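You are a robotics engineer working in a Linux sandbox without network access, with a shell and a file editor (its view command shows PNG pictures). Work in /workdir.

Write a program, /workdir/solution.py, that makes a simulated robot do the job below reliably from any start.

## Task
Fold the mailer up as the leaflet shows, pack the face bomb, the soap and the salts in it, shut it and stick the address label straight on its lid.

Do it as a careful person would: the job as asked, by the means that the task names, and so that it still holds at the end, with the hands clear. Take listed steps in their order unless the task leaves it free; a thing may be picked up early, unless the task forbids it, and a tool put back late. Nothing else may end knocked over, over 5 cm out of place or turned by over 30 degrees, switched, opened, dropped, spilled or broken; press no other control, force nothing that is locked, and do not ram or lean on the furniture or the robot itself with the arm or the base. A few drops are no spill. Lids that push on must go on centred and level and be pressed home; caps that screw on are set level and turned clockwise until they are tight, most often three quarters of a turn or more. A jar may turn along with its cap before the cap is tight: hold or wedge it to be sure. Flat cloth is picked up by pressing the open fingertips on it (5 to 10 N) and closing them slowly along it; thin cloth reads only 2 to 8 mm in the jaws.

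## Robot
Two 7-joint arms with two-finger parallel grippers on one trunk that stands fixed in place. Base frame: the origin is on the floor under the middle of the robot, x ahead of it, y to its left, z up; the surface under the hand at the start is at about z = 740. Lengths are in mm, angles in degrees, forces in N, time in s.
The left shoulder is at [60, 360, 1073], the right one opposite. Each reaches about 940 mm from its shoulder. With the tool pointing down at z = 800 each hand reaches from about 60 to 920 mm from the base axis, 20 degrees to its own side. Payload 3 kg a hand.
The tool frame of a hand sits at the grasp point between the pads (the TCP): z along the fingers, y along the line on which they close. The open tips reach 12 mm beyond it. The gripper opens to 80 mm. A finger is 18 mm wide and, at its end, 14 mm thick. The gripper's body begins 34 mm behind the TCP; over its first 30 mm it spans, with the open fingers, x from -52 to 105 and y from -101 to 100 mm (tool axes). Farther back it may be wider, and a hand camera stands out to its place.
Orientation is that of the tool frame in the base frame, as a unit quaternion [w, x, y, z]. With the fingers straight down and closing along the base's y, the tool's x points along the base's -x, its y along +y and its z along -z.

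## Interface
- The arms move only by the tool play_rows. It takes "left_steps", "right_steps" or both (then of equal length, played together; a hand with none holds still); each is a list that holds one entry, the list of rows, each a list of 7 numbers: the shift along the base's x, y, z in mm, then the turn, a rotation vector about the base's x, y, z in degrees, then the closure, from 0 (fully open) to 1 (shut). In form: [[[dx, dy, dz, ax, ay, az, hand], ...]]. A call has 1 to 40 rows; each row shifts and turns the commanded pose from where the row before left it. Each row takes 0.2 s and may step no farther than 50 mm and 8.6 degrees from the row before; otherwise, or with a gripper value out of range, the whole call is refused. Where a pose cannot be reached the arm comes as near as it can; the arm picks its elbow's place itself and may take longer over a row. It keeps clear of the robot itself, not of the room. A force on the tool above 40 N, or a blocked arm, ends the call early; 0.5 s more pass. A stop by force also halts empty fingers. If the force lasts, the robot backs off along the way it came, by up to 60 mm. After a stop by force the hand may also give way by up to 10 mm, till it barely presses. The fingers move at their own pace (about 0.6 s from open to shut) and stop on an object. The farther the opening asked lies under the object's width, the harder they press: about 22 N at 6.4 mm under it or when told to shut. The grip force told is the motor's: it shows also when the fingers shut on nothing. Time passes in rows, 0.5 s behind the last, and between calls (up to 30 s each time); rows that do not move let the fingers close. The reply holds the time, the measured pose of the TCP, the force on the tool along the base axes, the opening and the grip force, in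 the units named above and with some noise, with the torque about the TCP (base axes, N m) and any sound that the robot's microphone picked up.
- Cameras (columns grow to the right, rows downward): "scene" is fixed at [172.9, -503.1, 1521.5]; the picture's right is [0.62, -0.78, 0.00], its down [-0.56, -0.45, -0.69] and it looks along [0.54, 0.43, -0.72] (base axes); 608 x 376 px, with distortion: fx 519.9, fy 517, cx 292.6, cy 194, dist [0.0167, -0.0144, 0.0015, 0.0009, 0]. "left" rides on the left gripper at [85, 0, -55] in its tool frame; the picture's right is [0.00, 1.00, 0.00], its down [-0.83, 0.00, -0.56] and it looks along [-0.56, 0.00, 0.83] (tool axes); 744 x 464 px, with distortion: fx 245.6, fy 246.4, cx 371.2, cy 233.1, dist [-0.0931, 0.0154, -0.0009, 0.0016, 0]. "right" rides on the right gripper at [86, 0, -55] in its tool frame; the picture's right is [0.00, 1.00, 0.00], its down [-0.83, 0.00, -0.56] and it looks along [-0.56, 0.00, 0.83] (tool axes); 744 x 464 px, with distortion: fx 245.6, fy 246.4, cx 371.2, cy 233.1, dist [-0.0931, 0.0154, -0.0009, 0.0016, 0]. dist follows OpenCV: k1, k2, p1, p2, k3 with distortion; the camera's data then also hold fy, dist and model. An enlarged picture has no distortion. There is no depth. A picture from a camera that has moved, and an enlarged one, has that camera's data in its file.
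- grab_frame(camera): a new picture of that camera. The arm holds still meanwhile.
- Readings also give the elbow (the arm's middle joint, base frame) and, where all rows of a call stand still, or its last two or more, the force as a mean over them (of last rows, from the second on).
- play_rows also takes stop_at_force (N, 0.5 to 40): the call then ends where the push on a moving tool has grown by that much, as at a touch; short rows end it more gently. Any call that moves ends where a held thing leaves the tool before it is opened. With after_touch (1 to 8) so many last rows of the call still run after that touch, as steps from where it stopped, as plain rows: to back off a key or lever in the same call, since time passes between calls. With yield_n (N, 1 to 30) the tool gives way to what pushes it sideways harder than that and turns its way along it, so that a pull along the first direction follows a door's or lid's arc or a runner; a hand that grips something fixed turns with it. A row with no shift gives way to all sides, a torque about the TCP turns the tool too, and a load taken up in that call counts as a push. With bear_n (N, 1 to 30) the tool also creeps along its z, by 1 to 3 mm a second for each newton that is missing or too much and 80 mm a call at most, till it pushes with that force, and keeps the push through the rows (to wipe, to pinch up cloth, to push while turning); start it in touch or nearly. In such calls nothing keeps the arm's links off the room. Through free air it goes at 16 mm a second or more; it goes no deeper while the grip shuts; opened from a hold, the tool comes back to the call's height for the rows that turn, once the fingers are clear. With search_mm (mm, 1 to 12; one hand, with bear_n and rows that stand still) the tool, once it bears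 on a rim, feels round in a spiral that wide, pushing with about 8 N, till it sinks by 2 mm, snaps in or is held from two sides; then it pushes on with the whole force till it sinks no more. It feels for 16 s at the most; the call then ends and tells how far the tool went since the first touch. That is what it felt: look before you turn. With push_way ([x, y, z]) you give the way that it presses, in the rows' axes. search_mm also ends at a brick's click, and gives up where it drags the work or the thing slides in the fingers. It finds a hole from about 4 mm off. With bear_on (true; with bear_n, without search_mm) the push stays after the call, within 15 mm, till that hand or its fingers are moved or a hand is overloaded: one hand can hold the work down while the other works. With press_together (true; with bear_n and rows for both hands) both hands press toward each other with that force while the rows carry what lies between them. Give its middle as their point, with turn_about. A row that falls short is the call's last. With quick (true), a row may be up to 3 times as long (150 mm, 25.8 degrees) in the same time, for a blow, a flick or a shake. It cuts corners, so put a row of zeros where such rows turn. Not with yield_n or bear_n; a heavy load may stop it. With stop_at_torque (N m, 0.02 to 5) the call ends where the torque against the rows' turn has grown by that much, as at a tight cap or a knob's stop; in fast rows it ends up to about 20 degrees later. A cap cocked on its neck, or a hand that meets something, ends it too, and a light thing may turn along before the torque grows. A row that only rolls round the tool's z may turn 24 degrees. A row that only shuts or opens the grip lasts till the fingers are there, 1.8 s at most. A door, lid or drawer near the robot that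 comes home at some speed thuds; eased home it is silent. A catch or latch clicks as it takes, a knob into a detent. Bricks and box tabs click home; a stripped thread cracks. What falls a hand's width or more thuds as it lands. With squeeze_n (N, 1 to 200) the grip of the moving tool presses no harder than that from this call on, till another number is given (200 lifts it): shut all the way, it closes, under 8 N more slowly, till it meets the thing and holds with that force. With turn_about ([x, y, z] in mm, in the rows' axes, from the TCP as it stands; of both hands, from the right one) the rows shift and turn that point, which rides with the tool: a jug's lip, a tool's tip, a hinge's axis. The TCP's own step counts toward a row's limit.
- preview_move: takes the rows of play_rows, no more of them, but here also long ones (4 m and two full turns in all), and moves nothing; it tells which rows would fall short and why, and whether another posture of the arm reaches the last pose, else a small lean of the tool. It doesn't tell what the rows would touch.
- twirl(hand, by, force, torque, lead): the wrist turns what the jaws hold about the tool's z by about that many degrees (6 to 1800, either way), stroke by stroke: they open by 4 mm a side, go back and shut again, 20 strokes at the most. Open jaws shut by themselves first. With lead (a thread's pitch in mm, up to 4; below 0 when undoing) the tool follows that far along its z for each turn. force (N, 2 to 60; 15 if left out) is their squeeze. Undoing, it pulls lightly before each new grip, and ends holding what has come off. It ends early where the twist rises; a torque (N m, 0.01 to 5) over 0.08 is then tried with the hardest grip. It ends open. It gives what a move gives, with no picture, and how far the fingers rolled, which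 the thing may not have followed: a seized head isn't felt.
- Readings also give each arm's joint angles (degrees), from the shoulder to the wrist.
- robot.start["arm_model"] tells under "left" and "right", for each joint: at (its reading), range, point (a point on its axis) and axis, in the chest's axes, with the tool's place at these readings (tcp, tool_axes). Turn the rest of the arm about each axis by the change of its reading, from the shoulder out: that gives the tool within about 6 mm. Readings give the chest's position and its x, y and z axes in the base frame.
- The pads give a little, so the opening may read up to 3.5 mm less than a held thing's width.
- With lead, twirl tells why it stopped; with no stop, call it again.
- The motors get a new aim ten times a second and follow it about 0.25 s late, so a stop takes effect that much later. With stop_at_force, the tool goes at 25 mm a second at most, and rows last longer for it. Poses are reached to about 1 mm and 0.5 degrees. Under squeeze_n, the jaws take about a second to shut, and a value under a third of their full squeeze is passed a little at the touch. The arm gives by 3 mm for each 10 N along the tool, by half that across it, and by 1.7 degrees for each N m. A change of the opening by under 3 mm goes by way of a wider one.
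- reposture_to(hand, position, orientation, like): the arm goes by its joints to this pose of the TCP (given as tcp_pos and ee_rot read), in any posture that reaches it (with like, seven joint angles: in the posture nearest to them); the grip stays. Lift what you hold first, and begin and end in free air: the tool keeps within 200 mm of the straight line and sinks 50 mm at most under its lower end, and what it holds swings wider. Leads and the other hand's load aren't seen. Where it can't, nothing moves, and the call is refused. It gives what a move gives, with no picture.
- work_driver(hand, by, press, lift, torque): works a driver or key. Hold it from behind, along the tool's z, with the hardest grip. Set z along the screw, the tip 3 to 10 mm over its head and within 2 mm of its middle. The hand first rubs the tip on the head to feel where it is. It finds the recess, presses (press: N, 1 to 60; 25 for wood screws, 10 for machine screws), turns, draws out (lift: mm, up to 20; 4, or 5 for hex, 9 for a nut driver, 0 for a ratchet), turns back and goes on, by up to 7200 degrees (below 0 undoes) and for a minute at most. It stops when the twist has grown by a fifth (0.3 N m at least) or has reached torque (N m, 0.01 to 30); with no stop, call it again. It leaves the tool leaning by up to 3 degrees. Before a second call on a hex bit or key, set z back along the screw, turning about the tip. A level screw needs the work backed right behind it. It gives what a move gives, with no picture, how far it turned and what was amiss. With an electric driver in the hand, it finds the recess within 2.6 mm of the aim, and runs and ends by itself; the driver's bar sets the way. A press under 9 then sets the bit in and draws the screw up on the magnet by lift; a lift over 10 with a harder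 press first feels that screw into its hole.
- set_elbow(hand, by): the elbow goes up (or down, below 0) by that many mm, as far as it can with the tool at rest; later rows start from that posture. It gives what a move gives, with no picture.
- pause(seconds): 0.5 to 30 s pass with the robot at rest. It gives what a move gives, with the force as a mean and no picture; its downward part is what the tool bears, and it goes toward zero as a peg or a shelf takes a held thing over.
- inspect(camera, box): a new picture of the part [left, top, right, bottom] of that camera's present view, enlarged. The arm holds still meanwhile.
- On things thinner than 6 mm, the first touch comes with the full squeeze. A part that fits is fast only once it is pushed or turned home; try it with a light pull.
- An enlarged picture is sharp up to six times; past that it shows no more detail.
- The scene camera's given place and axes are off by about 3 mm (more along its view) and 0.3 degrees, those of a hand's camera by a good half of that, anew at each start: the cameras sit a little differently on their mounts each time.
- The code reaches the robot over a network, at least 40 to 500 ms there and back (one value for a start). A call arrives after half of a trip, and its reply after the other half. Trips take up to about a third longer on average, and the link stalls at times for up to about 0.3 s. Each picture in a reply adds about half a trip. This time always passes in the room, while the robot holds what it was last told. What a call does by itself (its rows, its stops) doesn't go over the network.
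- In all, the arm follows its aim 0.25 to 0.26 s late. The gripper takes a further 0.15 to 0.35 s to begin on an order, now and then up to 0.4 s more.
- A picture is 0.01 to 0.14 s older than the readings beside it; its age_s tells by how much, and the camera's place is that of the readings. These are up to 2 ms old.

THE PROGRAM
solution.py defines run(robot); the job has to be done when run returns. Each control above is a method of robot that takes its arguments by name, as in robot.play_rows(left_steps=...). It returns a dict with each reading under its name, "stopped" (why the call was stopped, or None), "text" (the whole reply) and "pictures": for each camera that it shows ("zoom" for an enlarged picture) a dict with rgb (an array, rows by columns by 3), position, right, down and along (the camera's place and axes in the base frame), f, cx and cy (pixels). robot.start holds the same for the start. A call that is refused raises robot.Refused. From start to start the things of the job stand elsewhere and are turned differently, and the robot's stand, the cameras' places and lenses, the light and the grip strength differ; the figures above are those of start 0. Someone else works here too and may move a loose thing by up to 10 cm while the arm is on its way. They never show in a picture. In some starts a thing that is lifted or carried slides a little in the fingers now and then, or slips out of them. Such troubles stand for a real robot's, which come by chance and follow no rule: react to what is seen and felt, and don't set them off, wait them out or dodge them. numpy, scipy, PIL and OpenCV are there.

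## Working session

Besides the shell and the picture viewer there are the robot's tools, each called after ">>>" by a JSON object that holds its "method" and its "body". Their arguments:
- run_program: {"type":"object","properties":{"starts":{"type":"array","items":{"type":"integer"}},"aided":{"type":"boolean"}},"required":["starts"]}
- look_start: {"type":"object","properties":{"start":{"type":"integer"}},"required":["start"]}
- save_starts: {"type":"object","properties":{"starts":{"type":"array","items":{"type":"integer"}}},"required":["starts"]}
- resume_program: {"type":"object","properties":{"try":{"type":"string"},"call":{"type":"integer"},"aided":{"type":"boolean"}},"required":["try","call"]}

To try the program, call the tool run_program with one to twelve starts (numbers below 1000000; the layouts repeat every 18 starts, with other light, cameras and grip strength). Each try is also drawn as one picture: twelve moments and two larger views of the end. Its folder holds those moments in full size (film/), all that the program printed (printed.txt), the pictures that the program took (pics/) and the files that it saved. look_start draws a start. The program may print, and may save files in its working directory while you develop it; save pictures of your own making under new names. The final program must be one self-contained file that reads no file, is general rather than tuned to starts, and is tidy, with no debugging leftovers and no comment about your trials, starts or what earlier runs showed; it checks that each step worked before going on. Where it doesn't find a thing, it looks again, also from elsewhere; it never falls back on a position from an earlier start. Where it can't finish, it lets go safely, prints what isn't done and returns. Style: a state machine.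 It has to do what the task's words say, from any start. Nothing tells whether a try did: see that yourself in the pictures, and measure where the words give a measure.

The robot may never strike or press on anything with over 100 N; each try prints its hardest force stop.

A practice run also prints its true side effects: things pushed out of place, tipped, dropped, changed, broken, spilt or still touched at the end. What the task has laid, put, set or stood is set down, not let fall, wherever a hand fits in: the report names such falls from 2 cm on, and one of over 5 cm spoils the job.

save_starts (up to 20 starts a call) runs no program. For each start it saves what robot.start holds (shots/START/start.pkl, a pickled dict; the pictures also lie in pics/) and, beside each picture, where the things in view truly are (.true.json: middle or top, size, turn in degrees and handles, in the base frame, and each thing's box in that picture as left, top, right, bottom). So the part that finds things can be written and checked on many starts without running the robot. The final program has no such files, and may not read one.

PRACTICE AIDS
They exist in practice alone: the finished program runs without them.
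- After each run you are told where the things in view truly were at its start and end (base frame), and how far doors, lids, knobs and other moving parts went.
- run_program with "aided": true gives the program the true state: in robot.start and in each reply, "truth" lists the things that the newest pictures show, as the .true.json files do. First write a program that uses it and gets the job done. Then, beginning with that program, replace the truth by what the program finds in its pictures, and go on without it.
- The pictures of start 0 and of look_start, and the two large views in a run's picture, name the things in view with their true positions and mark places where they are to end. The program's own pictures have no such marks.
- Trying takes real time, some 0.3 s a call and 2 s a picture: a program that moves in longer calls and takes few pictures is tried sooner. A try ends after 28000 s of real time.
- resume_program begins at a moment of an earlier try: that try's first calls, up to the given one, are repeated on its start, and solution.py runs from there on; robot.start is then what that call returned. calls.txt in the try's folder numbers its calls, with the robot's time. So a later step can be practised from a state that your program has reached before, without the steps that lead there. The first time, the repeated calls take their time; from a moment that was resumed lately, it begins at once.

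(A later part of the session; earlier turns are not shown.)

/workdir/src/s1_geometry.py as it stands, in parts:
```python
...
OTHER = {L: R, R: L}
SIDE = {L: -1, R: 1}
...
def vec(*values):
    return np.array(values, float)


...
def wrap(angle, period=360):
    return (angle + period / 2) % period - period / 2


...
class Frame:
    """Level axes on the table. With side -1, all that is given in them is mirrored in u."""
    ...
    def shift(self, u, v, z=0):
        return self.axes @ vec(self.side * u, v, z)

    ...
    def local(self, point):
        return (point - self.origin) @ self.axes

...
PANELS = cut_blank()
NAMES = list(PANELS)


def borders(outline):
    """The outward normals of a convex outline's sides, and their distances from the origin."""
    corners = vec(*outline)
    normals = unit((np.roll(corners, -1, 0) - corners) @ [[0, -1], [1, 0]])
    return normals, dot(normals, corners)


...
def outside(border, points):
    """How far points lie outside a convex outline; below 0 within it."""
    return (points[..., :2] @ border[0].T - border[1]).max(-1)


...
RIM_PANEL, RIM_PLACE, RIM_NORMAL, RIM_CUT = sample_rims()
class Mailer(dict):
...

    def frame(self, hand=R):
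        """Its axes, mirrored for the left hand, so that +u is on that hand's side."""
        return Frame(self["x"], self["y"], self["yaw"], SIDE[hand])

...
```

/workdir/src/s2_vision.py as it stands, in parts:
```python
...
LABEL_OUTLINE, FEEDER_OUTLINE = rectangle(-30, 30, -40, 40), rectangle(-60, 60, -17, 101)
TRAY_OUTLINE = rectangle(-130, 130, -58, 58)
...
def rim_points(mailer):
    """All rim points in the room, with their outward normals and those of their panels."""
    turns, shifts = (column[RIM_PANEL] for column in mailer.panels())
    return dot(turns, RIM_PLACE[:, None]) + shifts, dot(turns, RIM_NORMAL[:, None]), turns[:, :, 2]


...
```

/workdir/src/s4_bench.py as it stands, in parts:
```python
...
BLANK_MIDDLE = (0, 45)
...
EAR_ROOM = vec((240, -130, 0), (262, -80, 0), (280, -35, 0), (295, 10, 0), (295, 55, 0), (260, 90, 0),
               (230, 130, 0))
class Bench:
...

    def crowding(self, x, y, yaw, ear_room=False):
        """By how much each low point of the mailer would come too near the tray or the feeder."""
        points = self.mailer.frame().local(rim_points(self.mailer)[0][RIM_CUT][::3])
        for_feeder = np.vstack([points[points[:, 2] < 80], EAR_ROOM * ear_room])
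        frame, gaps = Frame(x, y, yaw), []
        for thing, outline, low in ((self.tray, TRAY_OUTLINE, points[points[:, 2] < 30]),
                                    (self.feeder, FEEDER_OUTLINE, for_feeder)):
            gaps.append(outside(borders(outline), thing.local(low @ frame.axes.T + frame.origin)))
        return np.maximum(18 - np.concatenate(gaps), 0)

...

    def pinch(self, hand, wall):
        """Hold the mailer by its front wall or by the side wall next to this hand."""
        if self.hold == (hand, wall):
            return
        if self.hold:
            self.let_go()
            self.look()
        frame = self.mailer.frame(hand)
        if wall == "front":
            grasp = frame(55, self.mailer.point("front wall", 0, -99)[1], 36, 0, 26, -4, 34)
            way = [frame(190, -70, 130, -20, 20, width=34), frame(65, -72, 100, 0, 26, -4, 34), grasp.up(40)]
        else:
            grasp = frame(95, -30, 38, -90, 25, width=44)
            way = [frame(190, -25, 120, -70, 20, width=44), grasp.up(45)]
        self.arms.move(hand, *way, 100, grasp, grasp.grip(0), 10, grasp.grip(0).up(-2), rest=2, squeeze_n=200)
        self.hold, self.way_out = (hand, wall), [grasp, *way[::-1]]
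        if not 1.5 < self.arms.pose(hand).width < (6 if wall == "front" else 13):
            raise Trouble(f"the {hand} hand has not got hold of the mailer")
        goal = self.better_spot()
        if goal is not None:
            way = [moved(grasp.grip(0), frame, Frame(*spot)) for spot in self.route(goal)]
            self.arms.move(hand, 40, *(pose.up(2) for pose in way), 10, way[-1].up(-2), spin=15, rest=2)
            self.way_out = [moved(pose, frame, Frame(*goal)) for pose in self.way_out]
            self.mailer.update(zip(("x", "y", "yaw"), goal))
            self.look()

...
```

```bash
        if share_found([arms.view(hand) for hand in HANDS], job.mailer) < 0.5:
            raise Trouble("the blank has been moved")
        arms.move_both({hand: [first[hand].up(12), 30, first[hand].up(3)] for hand in HANDS}, rest=2)
        lag = {hand: arms.aim[hand].place - arms.pose(hand).place for hand in HANDS}
        arms.move_both({hand: [5, first[hand].by(lag[hand]), 15, in_nook(route[0], *nooks[hand]).by(lag[hand])]
                        for hand in HANDS})
        spots = [spot for a, b in zip(route, route[1:])
                 for spot in np.linspace(a, b, int(np.abs((b - a) / (10, 10, 3)).max()) + 2)[1:]]
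        arms.move_both({hand: [in_nook(spot, *nooks[hand]).by(lag[hand]) for spot in spots] for hand in HANDS})
        arms.move_both({hand: [20, last[hand].by(lag[hand]).up(1), 240, last[hand].up(150)] for hand in HANDS})
        job.mailer.update(zip(("x", "y", "yaw"), route[-1]))
        job.measure([arms.view(hand) for hand in HANDS])
    raise Trouble("the blank does not follow the hands")


# ------------------------------------------------------------------------------ folding

def require(job, name, least, most=180):
    if not least <= job.mailer[name] <= most:
        raise Trouble(f"the {name} stands at {job.mailer[name]:.0f} degrees")


def lift_edge(job, way, u, radius, push, pitch, bite):
    """Raise the blank's front edge (way -1) or far edge (1) by friction on the right fingers.

    The hand rolls as it rises, so that more of the finger overlaps the edge. bite tells, by the
    edge's height, how far to push inward. Gives the pose on the edge as a function of its angle.
    """
    arms, frame = job.arms, job.mailer.frame()

    def on_edge(angle, inward):
        v = 54 + (radius - inward) * cos(angle) + 1.5 * sin(angle)
        z = 1.5 + (radius - inward * min(1, angle / 30)) * sin(angle) - 1.5 * cos(angle)
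        head, roll = -90 + way * np.interp(z, (12, 26), (7, 0)), min(23, 1.72 * z)
        return frame(u, way * v, z + 0.4, head, pitch, roll, at=(way * 8.7, FINGER, 12.2))

    start, inward, outward = on_edge(0, -5), 1.5, frame.shift(0, way)
    arms.move(R, start.up(50), start.up(6), 20, start.up(2.5), 4, start, on_edge(0, inward), rest=2)
    while (force := arms.force(R) @ outward) < push - 1.5:
        inward += (push - force) / 3
        if inward > 10:
            raise Trouble("the fingers do not meet the blank's edge")
        arms.move(R, 4, on_edge(0, inward), rest=2)

    def arc(angle):
        return on_edge(angle, np.interp(radius * sin(angle), *bite)).by(outward * (force / 3 - inward))

    arms.move(R, 40, *(arc(np.degrees(np.arcsin(z / radius))) for z in (2, 4, 7, 10, 13, 16, 20, 23, 26)), rest=2)
    if arms.force(R) @ outward < 1.5:
        raise Trouble("the blank's edge has slipped off the fingers")
    return arc


def fold_front_wall(job):
    """The left hand pins the base, the right one bends the wall over until it stays upright."""
    job.look("front wall")
    arms, frame = job.arms, job.mailer.frame()

    def on_wall(angle, radius, pitch=35, roll=0, gap=1.5):
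        v, z = 54 + radius * cos(angle) + gap * sin(angle), 1.5 + radius * sin(angle) - gap * cos(angle)
        return frame(18, -v, z, -90, pitch, roll, at=(-8.7, FINGER, 12.2))

    pin = frame(-10, 22, 3.3, 90, 25, width=70, at=TOE)
    arms.move_both({L: [frame(-100, 0, 200, 180, width=70), pin.up(100), pin.up(10)], R: [frame(80, -150, 200)]})
    arms.press(L, pin, 24, frame.shift(0, 4.5))
    if job.mailer["front wall"] < 60:
        if job.mailer["front wall"] < 33:
            lift_edge(job, -1, 18, 58, 7.5, 0, ((0, 20, 40), (2.5, 3.5, 1.5)))
        else:
            arms.move(R, on_wall(25, 75, 8, 23).up(50), on_wall(22, 75, 8, 23))
        arms.move(R, 60, on_wall(31, 56, 8, 23), on_wall(37, 56, 18, 23), on_wall(44, 55, 28, 20, 2.5),
                  on_wall(55, 50, 33, 10, 2.5))
    else:
        arms.move(R, on_wall(50, 60).up(50), on_wall(55, 50))
    arms.move(R, 60, *(on_wall(angle, 49) for angle in range(65, 126, 10)), on_wall(135, 49, 33),
              on_wall(145, 50, 31), 20, on_wall(152, 51, 30), rest=2)
    arms.pause(20)
    arms.move(R, 80, *(on_wall(angle, 52) for angle in (130, 110, 90, 70)), frame(32, -110, 110),
              240, frame(150, -120, 170, -60))
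    arms.ease(L, pin.up(80), frame(-100, 0, 180, 170, width=70))
    job.expect({"front wall": 87, "left front ear": -11, "right front ear": -11})
    require(job, "front wall", 80)


def crease_back_wall(job):
    """Lift the far edge high enough that the lid stays off the table."""
    arms, frame = job.arms, job.mailer.frame()
    if job.mailer.point("flap", 0, 268)[2] > 60:
        return
    pin = frame(0, -15, 3.3, pitch=6, width=70, at=TOE)
    arms.move_both({L: [pin.up(100)], R: [frame(240, 150, 170), frame(70, 240, 100, pitch=8)]})
    arms.move(L, pin.up(10))
    arms.press(L, pin, 18, frame.shift(0, -3))
    arc = lift_edge(job, 1, 36, 214, 4.5, 8, ((0, 40, 80, 120, 160), (1.5, 2, 1.5, 0.7, -0.5)))
    arms.move(R, 80, *map(arc, range(10, 31, 4)), 150, *map(arc, (38, 46, 54, 62, 70, 70, 70, 60, 50, 40, 30)),
              frame(70, 265, 125, pitch=8), 240, frame(150, 200, 220))
    arms.ease(L, pin.up(90))
    job.expect({"back wall": 15, "lid": 10, "flap": 2})
    if job.mailer.point("flap", 0, 268)[2] < 60:
        raise Trouble("the lid still lies on the table")


def fold_back_wall(job):
    """The left hand pins the left side, the right one carries the lid over and leans on it."""
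    arms, frame = job.arms, job.mailer.frame()

    def behind(angle, radius, pitch, drop=0, u=0):
        v, z = 54 + radius * cos(angle) + 1.5 * sin(angle), 1.5 + radius * sin(angle) - 1.5 * cos(angle)
        return frame(u, v, z - drop, pitch=pitch, at=TOE)

    _, v, z = job.mailer.point("flap", 0, 268)
    pin = job.mailer.frame(L)(182, 0, 3.3, 0, 16, width=66, at=TOE)
    arms.move_both({L: [pin.up(100), pin.up(10)], R: [frame(200, min(v, 150) + 40, 220, -70)]})
    arms.press(L, pin, 27)
    way_out = [frame(0, 12, 76, pitch=-42), frame(10, 62, 88, pitch=-45), frame(110, 95, 90, pitch=-45),
               frame(190, 90, 115, pitch=-40)]
    if job.mailer["back wall"] < 65:
        arc = [behind(angle, 213, np.interp(angle, (30, 50), (8, 0)), 14, 65 - angle / 2)
               for angle in np.linspace(bearing(v - 54, z) + 8, 90, 8)]
        arms.move(R, frame(50, v + 19, z + 60, pitch=8, at=TOE), frame(50, v + 19, z - 24, pitch=8, at=TOE),
                  60, *arc, 120, *(behind(angle, 198, 90 - angle) for angle in (100, 110, 122)))
    else:
        arms.move(R, *way_out[:1:-1], 60, way_out[1])
    arms.move(R, 80, behind(120, 88, -38), 50, behind(130, 88, -35), behind(140, 88, -30),
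              20, behind(151, 88, -28), rest=2)
    arms.pause(20)
    arms.move(R, 120, *way_out)
    arms.ease(L, pin.up(90))
    job.expect({"back wall": 87, "lid": 13, "flap": 2, "left back ear": -8, "right back ear": -8})
    require(job, "back wall", 80)


# For each angle of a back ear: the hand's head, pitch, roll and opening.
BACK_EAR = {-8: (0, 31, -5, 80), 10: (-8, 31, -3, 70), 30: (-20, 31, 0, 56), 50: (-38, 30, 6, 42),
            70: (-62, 28, 12, 36), 90: (-86, 28, 9, 36), 110: (-91, 28, 1, 36), 130: (-90, 30, 0, 40),
            142: (-90, 31, 0, 40), 154: (-89, 32, 0, 40)}
FRONT_EAR = ((134, -85, 22, -90, 0, 0), (137, -56, 22, -80, 0, 4), (135, -44, 22, -75, 3, 8),
             (128, -30, 22, -70, 8, 12), (117, -20, 23, -70, 10, 14), (103, -16, 24, -75, 11, 14),
             (88, -18, 25, -82, 10, 14), (74, -29, 26, -90, 6, 14))


def fold_ears(job, hand):
    """Turn both ears of one side in over the base."""
    job.pinch(OTHER[hand], "front")
    arms, frame = job.arms, job.mailer.frame(hand)
    back, front = f"{hand} back ear", f"{hand} front ear"
    hinge = job.mailer.point("back wall", 0, 88)[1]

    def on_back_ear(angle, head, pitch, roll, width):
        u, v = 95 + 43 * cos(angle) + 1.5 * sin(angle), hinge - 43 * sin(angle) + 1.5 * cos(angle)
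        return frame(u, v, np.interp(angle, (0, 50), (39, 36)), head, pitch, roll, width, (-8.7, -width / 2, 12.2))

    if job.mailer[back] < 82:
        way = [on_back_ear(angle, *hold) for angle, hold in BACK_EAR.items()]
        start = way[0].by(frame.shift(2, 5 - 0.8 * min(job.mailer[back], 0)))
        arms.move(hand, start.by(frame.shift(45, 0, 75)), 100, start.by(frame.shift(14, 0, 35)), 60, start, *way)
        arms.pause(8)
        arms.move(hand, 80, *way[-2:4:-1], way[5].by(frame.shift(15, -5, 40)), 240, frame(150, -30, 100, -90, 10))
    if job.mailer[front] < 82:
        way = [frame(*pose) for pose in FRONT_EAR]
        arms.move(hand, way[0].up(65), 100, way[0], 60, *way[1:])
        arms.pause(8)
        arms.move(hand, 80, *way[-2:2:-1], frame(135, -25, 85), 240, frame(180, -40, 130, -70))
    job.expect({"back wall": job.mailer["back wall"], back: 90, front: 90})
    require(job, back, 78)
    require(job, front, 78)


def raise_side(job, hand):
    """The holder tilts the mailer, the other hand goes under the side's edge and keeps it up."""
    arms, frame, holder = job.arms, job.mailer.frame(hand), OTHER[hand]
    level = arms.aim[holder]

    def tilted(pose, share):
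        pose = pose.turned(frame.point(-100, 0), frame.shift(0, -frame.side), 12 * share)
        return pose.up(22 * share)

    def holding(share):
        return tilted(level.turned(frame.point(0, -54), frame.axes[:, 0], 4 * share), share)

    def under_edge(share, outward=0):
        u, _, z = np.abs(frame.local(tilted(frame(98.2, 0, 1.5, at=(0, 0, 0)), share).place))
        return frame(u + np.sqrt(121 ** 2 - (86 - z) ** 2) - 11 + outward, -4, 62, 0, 21, at=HEEL)

    shares = np.linspace(0, 1, 16)
    arms.move(hand, under_edge(1, 30).up(50))
    arms.move_both({holder: map(holding, shares), hand: [under_edge(1, 30)]})
    arms.move(hand, 40, under_edge(1), rest=2)
    arms.move_both({holder: map(holding, shares[::-1]), hand: map(under_edge, shares[::-1])}, rest=2)


def fold_side_wall(job, hand):
    """Stand the outer wall up, roll the inner wall over the ears and press until its tabs click."""
    job.pinch(OTHER[hand], "front")
    arms, frame = job.arms, job.mailer.frame(hand)
    outer, top, inner = (f"{hand} {part}" for part in ("outer wall", "wall top", "inner wall"))

    def on_wall(angle, head, pitch, roll, at, width=0):
        u, z = 98.2 + 105 * cos(angle) + 1.5 * sin(angle), 1.5 + 105 * sin(angle) - 1.5 * cos(angle)
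        return frame(u, -4, z, head, pitch, roll, width, at)

    raise_side(job, hand)
    back = (0, 30 + FINGER, 12.2)
    leaning = on_wall(60, -90, 0, 26, (0, FINGER, 12.2))
    astride = frame(94.5, 4, 24, -90, 6, width=60)
    arms.move(hand, 60, on_wall(46, -10, 24, 5, HEEL), on_wall(49, -35, 24, 15, (-8.7, 7, 12.2)),
              on_wall(54, -60, 15, 24, (-8.7, FINGER, 12.2)), leaning, leaning.grip(60),
              on_wall(82, -90, 0, 20, back, 60), on_wall(92, -90, 0, 16, back, 60),
              *(frame(u, -4, z, -90, 0, roll, 60, back) for u, z, roll in ((78, 102, 12), (60, 91, 6), (50, 77, 0))),
              40, frame(93, 0, 60, width=60), frame(93, 2, 45, width=60), astride)
    arms.clicks = 0
    arms.move(hand, *map(astride.grip, (36, 18, 9.5)), 8, frame(94.5, 2, 10, -90, 6, width=9.5), rest=3)
    for _ in range(8):
        latched = arms.clicks
        arms.move(hand, 8, arms.aim[hand].by((arms.force(hand) - 26 * Z) / STIFFNESS), rest=20)
        if latched:
            break
    arms.move(hand, arms.aim[hand].grip(30), 12, astride.grip(30), 80, frame(95, -15, 100, -90, 10, width=30),
              240, frame(170, -40, 140, -70))
    job.expect({"back wall": 88, outer: 90, top: 88, inner: 92})
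    require(job, outer, 84)
    if not arms.clicks:
        raise Trouble(f"the tabs of the {inner} have not clicked")


# ------------------------------------------------------------------------------ packing

# How a good is gripped (its width, how high over its foot, how far off its middle), and the
# hand's place and lean when it sets the good down in the mailer.
Packing = namedtuple("Packing", "width height off u v pitch roll")
PACKING = {"face bomb": Packing(46, 4, 0, -46, 12, 8, 12), "soap": Packing(44, 6, 0, 45, 18, 12, -12),
           "salts": Packing(40, 12, 10, -1, -14, 0, 0)}
INSIDE = rectangle(-88, 88, -52, 52)


def open_lid(job):
    """Bend the lid back, so that a hand fits into the mailer."""
    job.pinch(L, "front")
    frame = job.mailer.frame()
    job.arms.move(R, frame(170, -20, 150, -80, 25), frame(70, 5, 140, -90, 30), 80, frame(70, 125, 140, -90, 30), rest=10)
    job.arms.move(R, frame(70, 10, 130, -90, 30), frame(200, -20, 160))
    job.expect({"lid": -13})
    require(job, "lid", -45, -4)


def pack(job, name):
    """Take one of the goods from wherever it lies and set it down in the mailer."""
    job.let_go()
    job.look()
    arms, frame, looks, how = job.arms, job.mailer.frame(), GOODS[name], PACKING[name]
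    arms.move(R, frame(280, -40, 200, -25, width=80))
    good = job.look_down(L, looks, job.goods[name])
    if not good:
        job.goods.update(job.scan({name: looks})[0])
        raise Trouble(f"the {name} has moved")
    job.goods[name] = good
    if outside(borders(INSIDE), frame.local(good.origin)) < 0:
        return

    def check_grip():
        if not 15 < arms.pose(L).width < how.width + 4:
            raise Trouble(f"the {name} is not in the jaws")

    head = 180 if looks.period == 1 else 160 + wrap(good.yaw - 70, 180)
    foot = 4 if outside(borders(TRAY_OUTLINE), job.tray.local(good.origin)) < 0 else 0
    grasp = Frame(*good.origin[:2], head)(how.off, 0, foot + how.height, 0, how.pitch, width=how.width + 18)
    arms.move(L, grasp.up(70), 100, grasp.up(20), 40, grasp, grasp.grip(0), rest=1, squeeze_n=200)
    check_grip()
    put = frame(how.u, how.v, CARD + how.height + how.width / 2 * sin(abs(how.roll)), -90, how.pitch, how.roll)
    arms.move(L, 60, grasp.grip(0).up(20), 200, grasp.grip(0).up(80), frame(-160, -20, 90, -90, how.pitch),
              frame(how.u / 2, -10, 90, -90, how.pitch), 100, frame(0.8 * how.u, how.v, 60, -90, how.pitch, how.roll),
              60, put.up(14))
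    check_grip()
    arms.move(L, 15, put.up(-2), stop_at_force=3)
    free = arms.aim[L].grip(arms.pose(L).width + 8)
    arms.move(L, free, free, 40, free.by(frame.shift(-how.u / 10, -2, 22)),
              100, frame(0.6 * how.u, -10, 80, -90, how.pitch, width=free.width), 240, frame(-20, -20, 170, width=80))
    job.goods[name] = Frame(*frame.point(how.u, how.v + how.off)[:2], frame.yaw)
    if not pinpoint(arms.view(L), looks, job.goods[name]):
        raise Trouble(f"the {name} does not show in the mailer")


# ------------------------------------------------------------------------------ shutting

WING = ((119, 80, 120, 0, 28), (126, 55, 120, -15, 28), (125, 34, 120, -35, 28), (116, 22, 120, -50, 28),
        (105, 18, 120, -62, 28), (92, 20, 120, -72, 28), (82, 24, 120, -80, 28), (72, 33, 120, -86, 30),
        (68, 44, 120, -90, 31))


def fold_wing(job, hand):
    """Bend one of the lid's wings forward until it stays square."""
    job.pinch(OTHER[hand], "side")
    arms, frame, wing = job.arms, job.mailer.frame(hand), f"{hand} wing"
    aside, way = frame(200, 0, 150, -20, 28), [frame(*pose) for pose in WING]
    arms.move(hand, aside, frame(185, 108, 120, 0, 28), 100, frame(117, 108, 120, 0, 28), 60, *way, rest=25)
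    arms.move(hand, 100, *way[-2:2:-1], frame(150, 10, 120, -40, 28), aside)
    job.expect({"lid": -3, wing: 91})
    require(job, wing, 85)


def fold_flap(job):
    """Start the flap's crease in the jaws, then buckle it forward with the palm."""
    job.pinch(L, "side")
    arms, frame = job.arms, job.mailer.frame()

    def palm(v, z, width=80):
        return frame(20, v, z - 35, 0, 20, width=width)

    def holding(lid, flap, width=0):
        v, z = LID_HINGE + LID_LENGTH * vec(-sin(lid), cos(lid)) + (1, 0)
        return palm(v, z + 53.5, width).turned(frame.point(0, v, z), frame.shift(1, 0), lid + flap)

    arms.move(R, frame(170, 30, 260, 0, 20, width=80), holding(-5, 5, 80).up(60), 100, holding(-5, 5, 80), holding(-5, 5),
              50, holding(-20, 32), holding(-30, 55), rest=10)
    arms.move(R, 50, holding(-15, 26), holding(-15, 26, 80), 60, palm(84, 216), 20, palm(84, 208), palm(70, 198),
              40, palm(58, 180), palm(48, 164), rest=2)
    arms.move(R, 100, palm(58, 190), palm(50, 260), 240, frame(170, 30, 260, 0, 20))
    job.let_go()
    job.expect({"lid": -3, "flap": 48})
    require(job, "flap", 35)


def shut_lid(job):
    """The left hand tucks the flap in. The right one backs the box and pushes the lid with its palm."""
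    arms, frame = job.arms, job.mailer.frame()

    def heel(v, z, pitch):
        return frame(-15, v, z, -90, pitch, width=76, at=HEEL)

    def on_flap(angle, radius, pitch):
        return heel(*LID_HINGE + radius * vec(-cos(angle), sin(angle)), pitch)

    def behind(gape):
        roll, overhang, v = np.interp(gape, (0, 20, 48, 68), (0, 2, 18, 33)), 57, 56.5
        for _ in range(5):
            palm = (55.5 - v + overhang * cos(roll) - 46 * sin(roll)) * sin(gape) + 1.5
            z = LID_HINGE[1] + palm / cos(gape) - 46 * cos(roll) - overhang * sin(roll)
            v = 56.5 + np.clip(60 - z, 0, 35) * max(0, sin(19 - roll))
        firm = np.interp(gape, (42, 68), (1, 0))
        return frame(35, v - 3 * firm, z - 5 * firm, 0, 0, roll, 60, (0, 30 + FINGER, 12.2))

    _, v, z = job.mailer.point("flap", 0, 263.5)
    arms.move_both({L: [frame(-120, 0, 260, -110, 10, width=76), heel(50, 250, 5)],
                    R: [frame(200, 100, 150, 0, 10, width=60), behind(68).by(frame.shift(70, 15, 70))]})
    arms.move(L, 60, heel(v + 19, z + 3, 5), heel(v + 5, z - 8, 5), on_flap(68, 116, 12), on_flap(56, 109, 15))
    arms.move(R, behind(68).by(frame.shift(0, 15)), 30, behind(68))
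    for gape, *tuck in ((58, 46, 103, 18), (50, 36, 99, 20), (42, 27, 97, 22), (33, 18, 97, 24),
                        (25, 10, 98, 26), (18, 5, 101, 28)):
        arms.move_both({L: [on_flap(*tuck)], R: [behind(gape)]}, speed=40, spin=15)
        if arms.force(R)[2] > 24:
            raise Trouble("the lid is stuck")
    arms.move(L, 30, heel(-70, 80, 28), 100, heel(-110, 90, 20), 240, frame(-170, -90, 150, -130, width=76))
    for gape in (12, 6, 3, 0, -2):
        arms.move(R, 15, behind(gape), rest=4)
        if arms.force(R)[2] > 28:
            break
    arms.move(R, 20, behind(8), behind(8).by(frame.shift(0, 5, 30)), 100, frame(60, 80, 160, 0, width=60))
    job.expect({"lid": 89, "flap": 90})
    require(job, "lid", 82)


def press_lid(job, hand, spots, force):
    """Press on the shut lid with the flat of the fingertips."""
    arms, frame = job.arms, job.mailer.frame(hand)
    for u, v in spots:
        pose = frame(u, v, 62)
        arms.move(hand, pose.up(20), 60, pose.up(8))
        arms.move(hand, 12, pose.up(-8), stop_at_force=force)
        arms.move(hand, 60, pose.up(20))


# ------------------------------------------------------------------------------ the label

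def stick_label(job):
    """Peel the label off its feeder by the free end, and roll it onto the lid from the far end."""
    arms, frame = job.arms, job.mailer.frame()
    label = job.look_down(R, FEEDER, job.feeder, head=-90)
    if not label:
        job.feeder = job.scan({"label": FEEDER})[0]["label"]
        raise Trouble("the label has moved")
    job.feeder = label

    def peeling(v, z, width=0, roll=-42):
        return label(0, v, z, 0, 0, roll, width)

    def laying(v, z, roll=-42):
        return frame(0, v, 62 + z, 0, 0, roll)

    arms.move(R, peeling(-60, 150, 36, -20), peeling(-60, 85, 36), 40, peeling(-30, 76, 36))
    arms.move(R, peeling(-30, 76), squeeze_n=10)
    arms.move(R, 15, *(peeling(v, z) for v, z in ((-29, 82), (-26, 90), (-22, 98), (-18, 108), (-14, 118), (-5, 135))),
              40, peeling(0, 170), 150, laying(-1, 105), laying(-1, 70))
    arms.move(R, 20, *(laying(v, z) for v, z in ((-1, 54), (-10, 44), (-17, 33), (-22, 22), (-25.5, 13))), rest=2)
    pin = job.mailer.frame(L)(8, 28, 62, 45, 28, at=TOE)
    arms.move(L, pin.by(frame.shift(-110, 40, 70)), pin.by(frame.shift(-15, 10, 20)), 60, pin.up(6), 10, pin.up(-3), rest=2)
    free = arms.aim[R].by(-6 * arms.aim[R].axes[:, 1]).grip(12)
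    arms.move(R, 30, free, rest=4)
    arms.move(R, 10, free.by(frame.shift(0, -20)), 40, free.by(frame.shift(0, -35, 30)), 240, frame(150, -100, 170, -10))
    arms.ease(L, pin.up(40), frame(-30, 0, 120))
    press_lid(job, L, [(0, v) for v in (34, 18, 2, -14, -30)], 5)
    stuck = job.look_down(L, STUCK_LABEL, frame)
    if not stuck or abs(wrap(stuck.yaw - frame.yaw)) > 8:
        raise Trouble("the label does not lie straight on the lid")
E
cat > s6_job.py <<'E'
# ------------------------------------------------------------------------------ the state machine

STEPS = {"survey": (survey,),
         "place blank": (place_blank,),
         "front wall": (fold_front_wall,),
         "back crease": (crease_back_wall,),
         "back wall": (fold_back_wall,),
         "right ears": (fold_ears, R),
         "left ears": (fold_ears, L),
         "left wall": (fold_side_wall, L),
         "right wall": (fold_side_wall, R),
         "open lid": (open_lid,),
         **{name: (pack, name) for name in GOODS},
         "left wing": (fold_wing, L),
         "right wing": (fold_wing, R),
         "flap": (fold_flap,),
         "shut lid": (shut_lid,),
         "label": (stick_label,)}
NEXT = dict(zip(STEPS, [*list(STEPS)[1:], "done"]))


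class Job(Bench):
    def __init__(self, robot):
        super().__init__(robot)
        self.state = "survey"

    def step(self):
        action, *arguments = STEPS[self.state]
        action(self, *arguments)
        return NEXT[self.state]

    def work(self):
        while self.state != "done":
            self.state = self.step()


def run(robot):
    Job(robot).work()
E
python3 - <<'E'
s=open('s3_arms.py').read()
a=s.index('    def park(')
s=s[:a]+'''    def park(self, poses):
        """Take hands to poses in free air, and unwind a wrist that has flipped."""
        for hand, pose in poses.items():
            *_, twist, bend, roll = self.reading[f"{hand}_joint angles"]
            if bend < 12 or abs(twist) > 90:
                x, y, z, w = Rotation.from_matrix(pose.axes).as_quat().tolist()
                like = [10, 10, 5, 130, 0, 50, float(np.clip(roll + twist, -200, 110))]
                reply = self.note(self.robot.reposture_to(hand=hand, position=pose.place.tolist(),
                                                          orientation=[w, x, y, z], like=like))
                self.aim[hand] = pose.grip(self.aim[hand].width)
                if reply["stopped"]:
                    self.adopt(hand)
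                    raise Trouble(reply["stopped"])
        self.move_both({hand: [pose] for hand, pose in poses.items()})
'''
open('s3_arms.py','w').write(s)
s=open('d_spy.py').read()
s=s.replace("class Enough",open('d_truth.py').read()+'''
TRUTH = False; _measure = Bench.measure
def measure(job, views, names=()):
    LOG.append({'n': COUNT[0], 'measure': len(views), 'names': names, 'before': dict(job.mailer)}); e = LOG[-1]
    if not TRUTH: _measure(job, views, names)
    else: job.mailer = true_mailer([t for e in LOG[-1-len(views):-1] for t in e.get('truth') or []], job.mailer)
    e['after'] = dict(job.mailer)
Bench.measure = measure
class Enough''')
open('d_spy.py','w').write(s)
s=open('../mk').read()
s=s.replace("    elif a[0]=='='","    elif a=='truth': out+='TRUTH=True\\n'\n    elif a[0]=='='").replace("d=glob.glob(f'/workdir/runs/{int(run):03d}_*')[0]","d=glob.glob('/workdir/runs/%03d_start%s'%(int(run.split('_')[0]),(run+'_*').split('_')[1]))[0]")
open('../mk','w').write(s)
E
cat > ../log <<'E'
#!/usr/bin/env python3
"""log RUN[_START] [from [to]] : calls of a run.  log RUN s : summaries of all its starts"""
import sys; sys.path.insert(0,'/workdir/src')
from tv import *
SH={'front wall':'F','back wall':'B','lid':'lid','flap':'flap'}
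for k in HANDS:
    for a,b in(('front ear','fe'),('back ear','be'),('wing','wg'),('outer wall','o'),('wall top','t'),('inner wall','i')): SH[k+' '+a]=b+k[0].upper()
f=lambda a,d=0:'('+','.join('%.*f'%(d,x+0) for x in a)+')'
def show(log,a,b,brief):
    m=None; seen={}; fr=ROOM; prev={}; line=''; clock=0
    for e in log:
        on=a<=e['n']<=b; clock=e.get('clock',clock)
        if 'say' in e:
            if brief and e['say'][:2]=='==': print('|%s@%d'%(e['say'][3:],e['n']),end=' ')
            elif on: print(e['n'],e['say'])
            continue
        if 'measure' in e:
            if on and 'after' in e and m:
                k=Mailer(e['after']); d=vec(k['x']-m['x'],k['y']-m['y'],wrap(k['yaw']-m['yaw'])); aided='truth' in log[0]
                if brief: print(' '.join('%s=%.0f'%(SH[n],k[n])+('(true %.0f)'%m[n] if aided and abs(k[n]-m[n])>4 else '') for n in e['names']),f(d) if aided and np.abs(d).max()>2 else '',end=';')
                else: print('   seen',f([k['x'],k['y'],k['yaw']]),f(d,1),' '.join('%s=%.0f'%(SH[n],k[n]) for n in e['names']))
            continue
        if e.get('mailer'): fr=Mailer(e['mailer']).frame(); m=m or Mailer(e['mailer'])
        o=''
        if m and e.get('truth') and (not brief or e['call']=='grab_frame'):
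            m=true_mailer(e['truth'],m); d=vec(*fr.local(m.frame().origin)[:2],wrap(m['yaw']-fr.yaw))
            o=('M'+f(d)+' ' if np.abs(d).max()>1.5 else '')+' '.join('%s=%.0f'%(SH[n],m[n]) for n in SH if abs(m[n]-seen.get(n,0))>2.5 and not seen.update({n:m[n]}))
        hs=''
        if 'left_tcp_pos' in e:
            for h in HANDS:
                p=fr.local(pose_of(e,h).point(TIP)); F=vec(*e.get(h+'_mean force',e[h+'_force']))@fr.axes; x=vec(*p,*F,e[h+'_width'])
                if np.abs(x-prev.get(h,0)).max()>2.5: hs+=h[0].upper()+f(p[:2])[:-1]+(',%.1f)' if p[2]<5 else ',%.0f)')%p[2]+(f(F) if np.abs(F).max()>1.8 else '')+('w%.0f'%x[6] if x[6]>.8 else '')+' '; prev[h]=x
        extra=' '.join(l[:130] for l in e['text'].split('\n') if l.startswith(('heard','stopped')) and 'as was asked' not in l or 'of reach' in l or 'fall short' in l)
        extra=re.sub(r' \(the readings are from after the stop\)|; the comm.*|the force on the tool passed its ','',extra)
        if brief:
            if extra: print('[%d %s]'%(e['n'],extra),end=' ')
        elif on and (hs or o or extra): print(e['n'],'%s:%d'%[w for w in e['where'] if w[0] not in('move','move_both','view','<listcomp>','pause')][-1],hs+o,extra)
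    print('t=%.0f cpu=%.0f'%(clock,[e['cpu'] for e in log if 'cpu' in e][-1]-log[0]['cpu']))
if sys.argv[2:]==['s']:
    for d in sorted(glob.glob('/workdir/runs/%03d_*/S.pkl'%int(sys.argv[1]))): print('>>',d.split('/')[-2]); show(pickle.load(open(d,'rb'))['log'],0,1e9,True)
else: show(load(sys.argv[1]),*[*map(int,sys.argv[2:]),*[0,1e9][len(sys.argv)-2:]],False)
E
chmod +x ../log; ../mk truth; python3 -V; cat > t5.py <<'E'
import sys,time; sys.path.insert(0,'../dev')
from lay import LAY
exec(open('../solution.py').read().split('# ---------------------------------------------------------------- development')[0])
np.set_printoptions(precision=0,suppress=True,linewidth=170)
for i,(m,t,l) in enumerate(LAY):
    b=Bench.__new__(Bench); b.mailer=Mailer(x=m[0],y=m[1],yaw=m[2]); b.tray=Frame(t[0],t[1],t[2]+90); b.feeder=Frame(*l); t0=time.time()
    g=b.better_spot()
    if g is None: print(i,'stay'); continue
    r=b.route(g); n,p=best_nooks(r); xs=[rim_points(Mailer(zip(('x','y','yaw'),s)))[0][:,0] for s in r]
    print(i,g,'crowd %.0f start %.0f way %.0f'%(b.crowding(*g,True).max(),b.crowding(*r[0]).max(),max(b.crowding(*s).max() for s in r[1:])),len(p),len(r),n,'x %.0f..%.0f (start %.0f)'%(np.min(xs),np.max(xs),xs[0].max()),'%.1fs'%(time.time()-t0))
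E
python3 t5.py
```

```text
Python 3.13.15
0 [544. -17. -94.] crowd 0 start 12 way 1 4 4 {'left': (0, -1), 'right': (1, 1)} x 418..820 (start 820) 0.1s
1 [514. 116. 271.] crowd 5 start 14 way 2 10 22 {'left': (0, 1), 'right': (2, -1)} x 347..854 (start 854) 3.0s
2 [545. -46. -98.] crowd 0 start 5 way 1 5 5 {'left': (0, -1), 'right': (1, 1)} x 421..856 (start 856) 0.2s
3 [543. -33. -95.] crowd 0 start 0 way 0 9 9 {'left': (1, -1), 'right': (0, 1)} x 423..849 (start 849) 0.2s
4 [545.   0. -93.] crowd 0 start 2 way 0 5 5 {'left': (0, -1), 'right': (1, 1)} x 428..853 (start 853) 0.0s
5 [ 543.  -94. -100.] crowd 1 start 0 way 1 4 4 {'left': (0, -1), 'right': (1, 1)} x 416..874 (start 874) 0.1s
6 [ 545.  -96. -101.] crowd 1 start 0 way 1 6 6 {'left': (0, -1), 'right': (1, 1)} x 370..820 (start 769) 0.1s
7 [ 502.  -50. -105.] crowd 4 start 0 way 3 16 17 {'left': (2, -1), 'right': (0, 1)} x 367..834 (start 834) 2.2s
8 [ 589.   71. -106.] crowd 7 start 16 way 6 5 5 {'left': (0, -1), 'right': (1, 1)} x 450..863 (start 838) 0.2s
9 [544.   2. -93.] crowd 0 start 13 way 1 9 9 {'left': (1, -1), 'right': (0, 1)} x 338..815 (start 759) 0.6s
10 [ 512.  -12. -112.] crowd 6 start 11 way 4 4 4 {'left': (0, -1), 'right': (1, 1)} x 368..812 (start 812) 0.1s
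11 [545.  69. 273.] crowd 1 start 14 way 3 14 27 {'left': (0, 1), 'right': (2, -1)} x 399..912 (start 841) 4.9s
12 [ 519. -128.  -96.] crowd 2 start 13 way 4 15 15 {'left': (0, -1), 'right': (2, 1)} x 369..858 (start 858) 1.5s
13 [ 558.  -67. -102.] crowd 1 start 0 way 2 9 9 {'left': (1, -1), 'right': (0, 1)} x 369..847 (start 787) 0.4s
14 [545. -76. 260.] crowd 1 start 0 way 1 17 28 {'left': (0, 1), 'right': (2, -1)} x 366..860 (start 804) 4.2s
15 [532.  14. 263.] crowd 2 start 0 way 1 8 20 {'left': (0, 1), 'right': (2, -1)} x 343..825 (start 825) 2.5s
16 [545.   0. 267.] crowd 0 start 16 way 2 17 29 {'left': (0, 1), 'right': (2, -1)} x 369..856 (start 799) 3.4s
17 [545. -27. -95.] crowd 0 start 8 way 1 4 4 {'left': (0, -1), 'right': (1, 1)} x 426..821 (start 821) 0.1s
```

```bash
cd /workdir/src; cat > ../ed.py <<'E'
import glob
def sub(old,new,count=1):
    hits=[f for f in glob.glob('/workdir/src/s[0-9]*.py') if old in open(f).read()]
    assert len(hits)==1 and (count==0 or open(hits[0]).read().count(old)==count),(old[:70],hits)
    s=open(hits[0]).read().replace(old,new); open(hits[0],'w').write(s)
def between(a,b,new):
    """replace from the start of a up to the start of b (or the file's end)"""
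    hits=[f for f in glob.glob('/workdir/src/s[0-9]*.py') if a in open(f).read()]; assert len(hits)==1,(a,hits)
    s=open(hits[0]).read(); assert s.count(a)==1,a; i=s.index(a); j=s.index(b,i+1) if b else len(s); open(hits[0],'w').write(s[:i]+new+s[j:])
E
cd ..; python3 - <<'E'
from ed import *
between('    def crowding(','    def pinch(','''    def crowding(self, more=np.zeros((0, 3))):
        """A function of a spot (x, y, yaw): how much too near the mailer's points come to other things."""
        points = self.mailer.frame().local(rim_points(self.mailer)[0][RIM_CUT][::3])
        things = ((self.tray, borders(TRAY_OUTLINE), points[points[:, 2] < 30]),
                  (self.feeder, borders(FEEDER_OUTLINE), np.vstack([points[points[:, 2] < 80], more])))

        def at(spot):
            frame = Frame(*spot)
            gaps = [outside(border, thing.local(low @ frame.axes.T + frame.origin)) for thing, border, low in things]
            return np.maximum(18 - np.concatenate(gaps), 0)

        return at

    def better_spot(self, *room):
        """A spot in front of the robot with room to work; None if the present one will do."""
        crowding, here = self.crowding(*room), self.mailer.spot()

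        def drawbacks(spot):
            x, y, yaw = spot
            return np.append(crowding(spot) / 3, [(x - 545) / 10, y / 30, (yaw + 93 - 0.08 * y) / 3])

        best = min((least_squares(drawbacks, (545, y, -93)) for y in (-100, 0, 100)), key=lambda fit: fit.cost).x
        best[2] = here[2] + wrap(best[2] - here[2])
        if np.any(np.abs(best - here) > (12, 20, 4)) or crowding(here).max() > crowding(best).max() + 7:
            return best
        return None

    def route(self, goal):
        """Spots that lead the mailer to a goal, clear of the tray and the feeder."""
        crowding, here = self.crowding(), self.mailer.spot()
        yaws = np.linspace(here[2], goal[2], int(abs(goal[2] - here[2]) / 7) + 4)
        to_middle = vec(*(Frame(0, 0, yaw).shift(*BLANK_MIDDLE)[:2] for yaw in yaws))
        ends = here[:2] + to_middle[0], goal[:2] + to_middle[-1]

        def spots(middles):
            return np.c_[np.vstack([ends[0], middles.reshape(-1, 2), ends[1]]) - to_middle, yaws]

        def drawbacks(middles):
            way = spots(middles)
            return np.append(np.diff(way[:, :2] + to_middle, axis=0) / 3,
                             [np.linalg.norm(crowding(spot), 4) for spot in way])

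        return spots(least_squares(drawbacks, np.linspace(*ends, len(yaws))[1:-1].ravel(), max_nfev=12).x)

''')
sub('def pinch(self, hand, wall):','def pinch(self, hand, wall, *room):')
sub('goal = self.better_spot()','goal = self.better_spot(*room)')
sub('''    job.pinch(OTHER[hand], "front")
    arms, frame = job.arms, job.mailer.frame(hand)
    back''','''    job.pinch(OTHER[hand], "front", EAR_ROOM * (SIDE[hand], 1, 1))
    arms, frame = job.arms, job.mailer.frame(hand)
    back''')
sub('''    def frame(self, hand=R):''','''    def spot(self):
        return vec(*(self[key] for key in SPOT))

    def frame(self, hand=R):''')
sub('Frame(self["x"], self["y"], self["yaw"], SIDE[hand])','Frame(*self.spot(), SIDE[hand])')
sub('NAMES = list(PANELS)','NAMES = list(PANELS)\nSPOT = ("x", "y", "yaw")')
sub('zip(("x", "y", "yaw"), goal)','zip(SPOT, goal)'); sub('zip(("x", "y", "yaw"), route','zip(SPOT, route')
E
./mk truth
```

```text
(no output)
```

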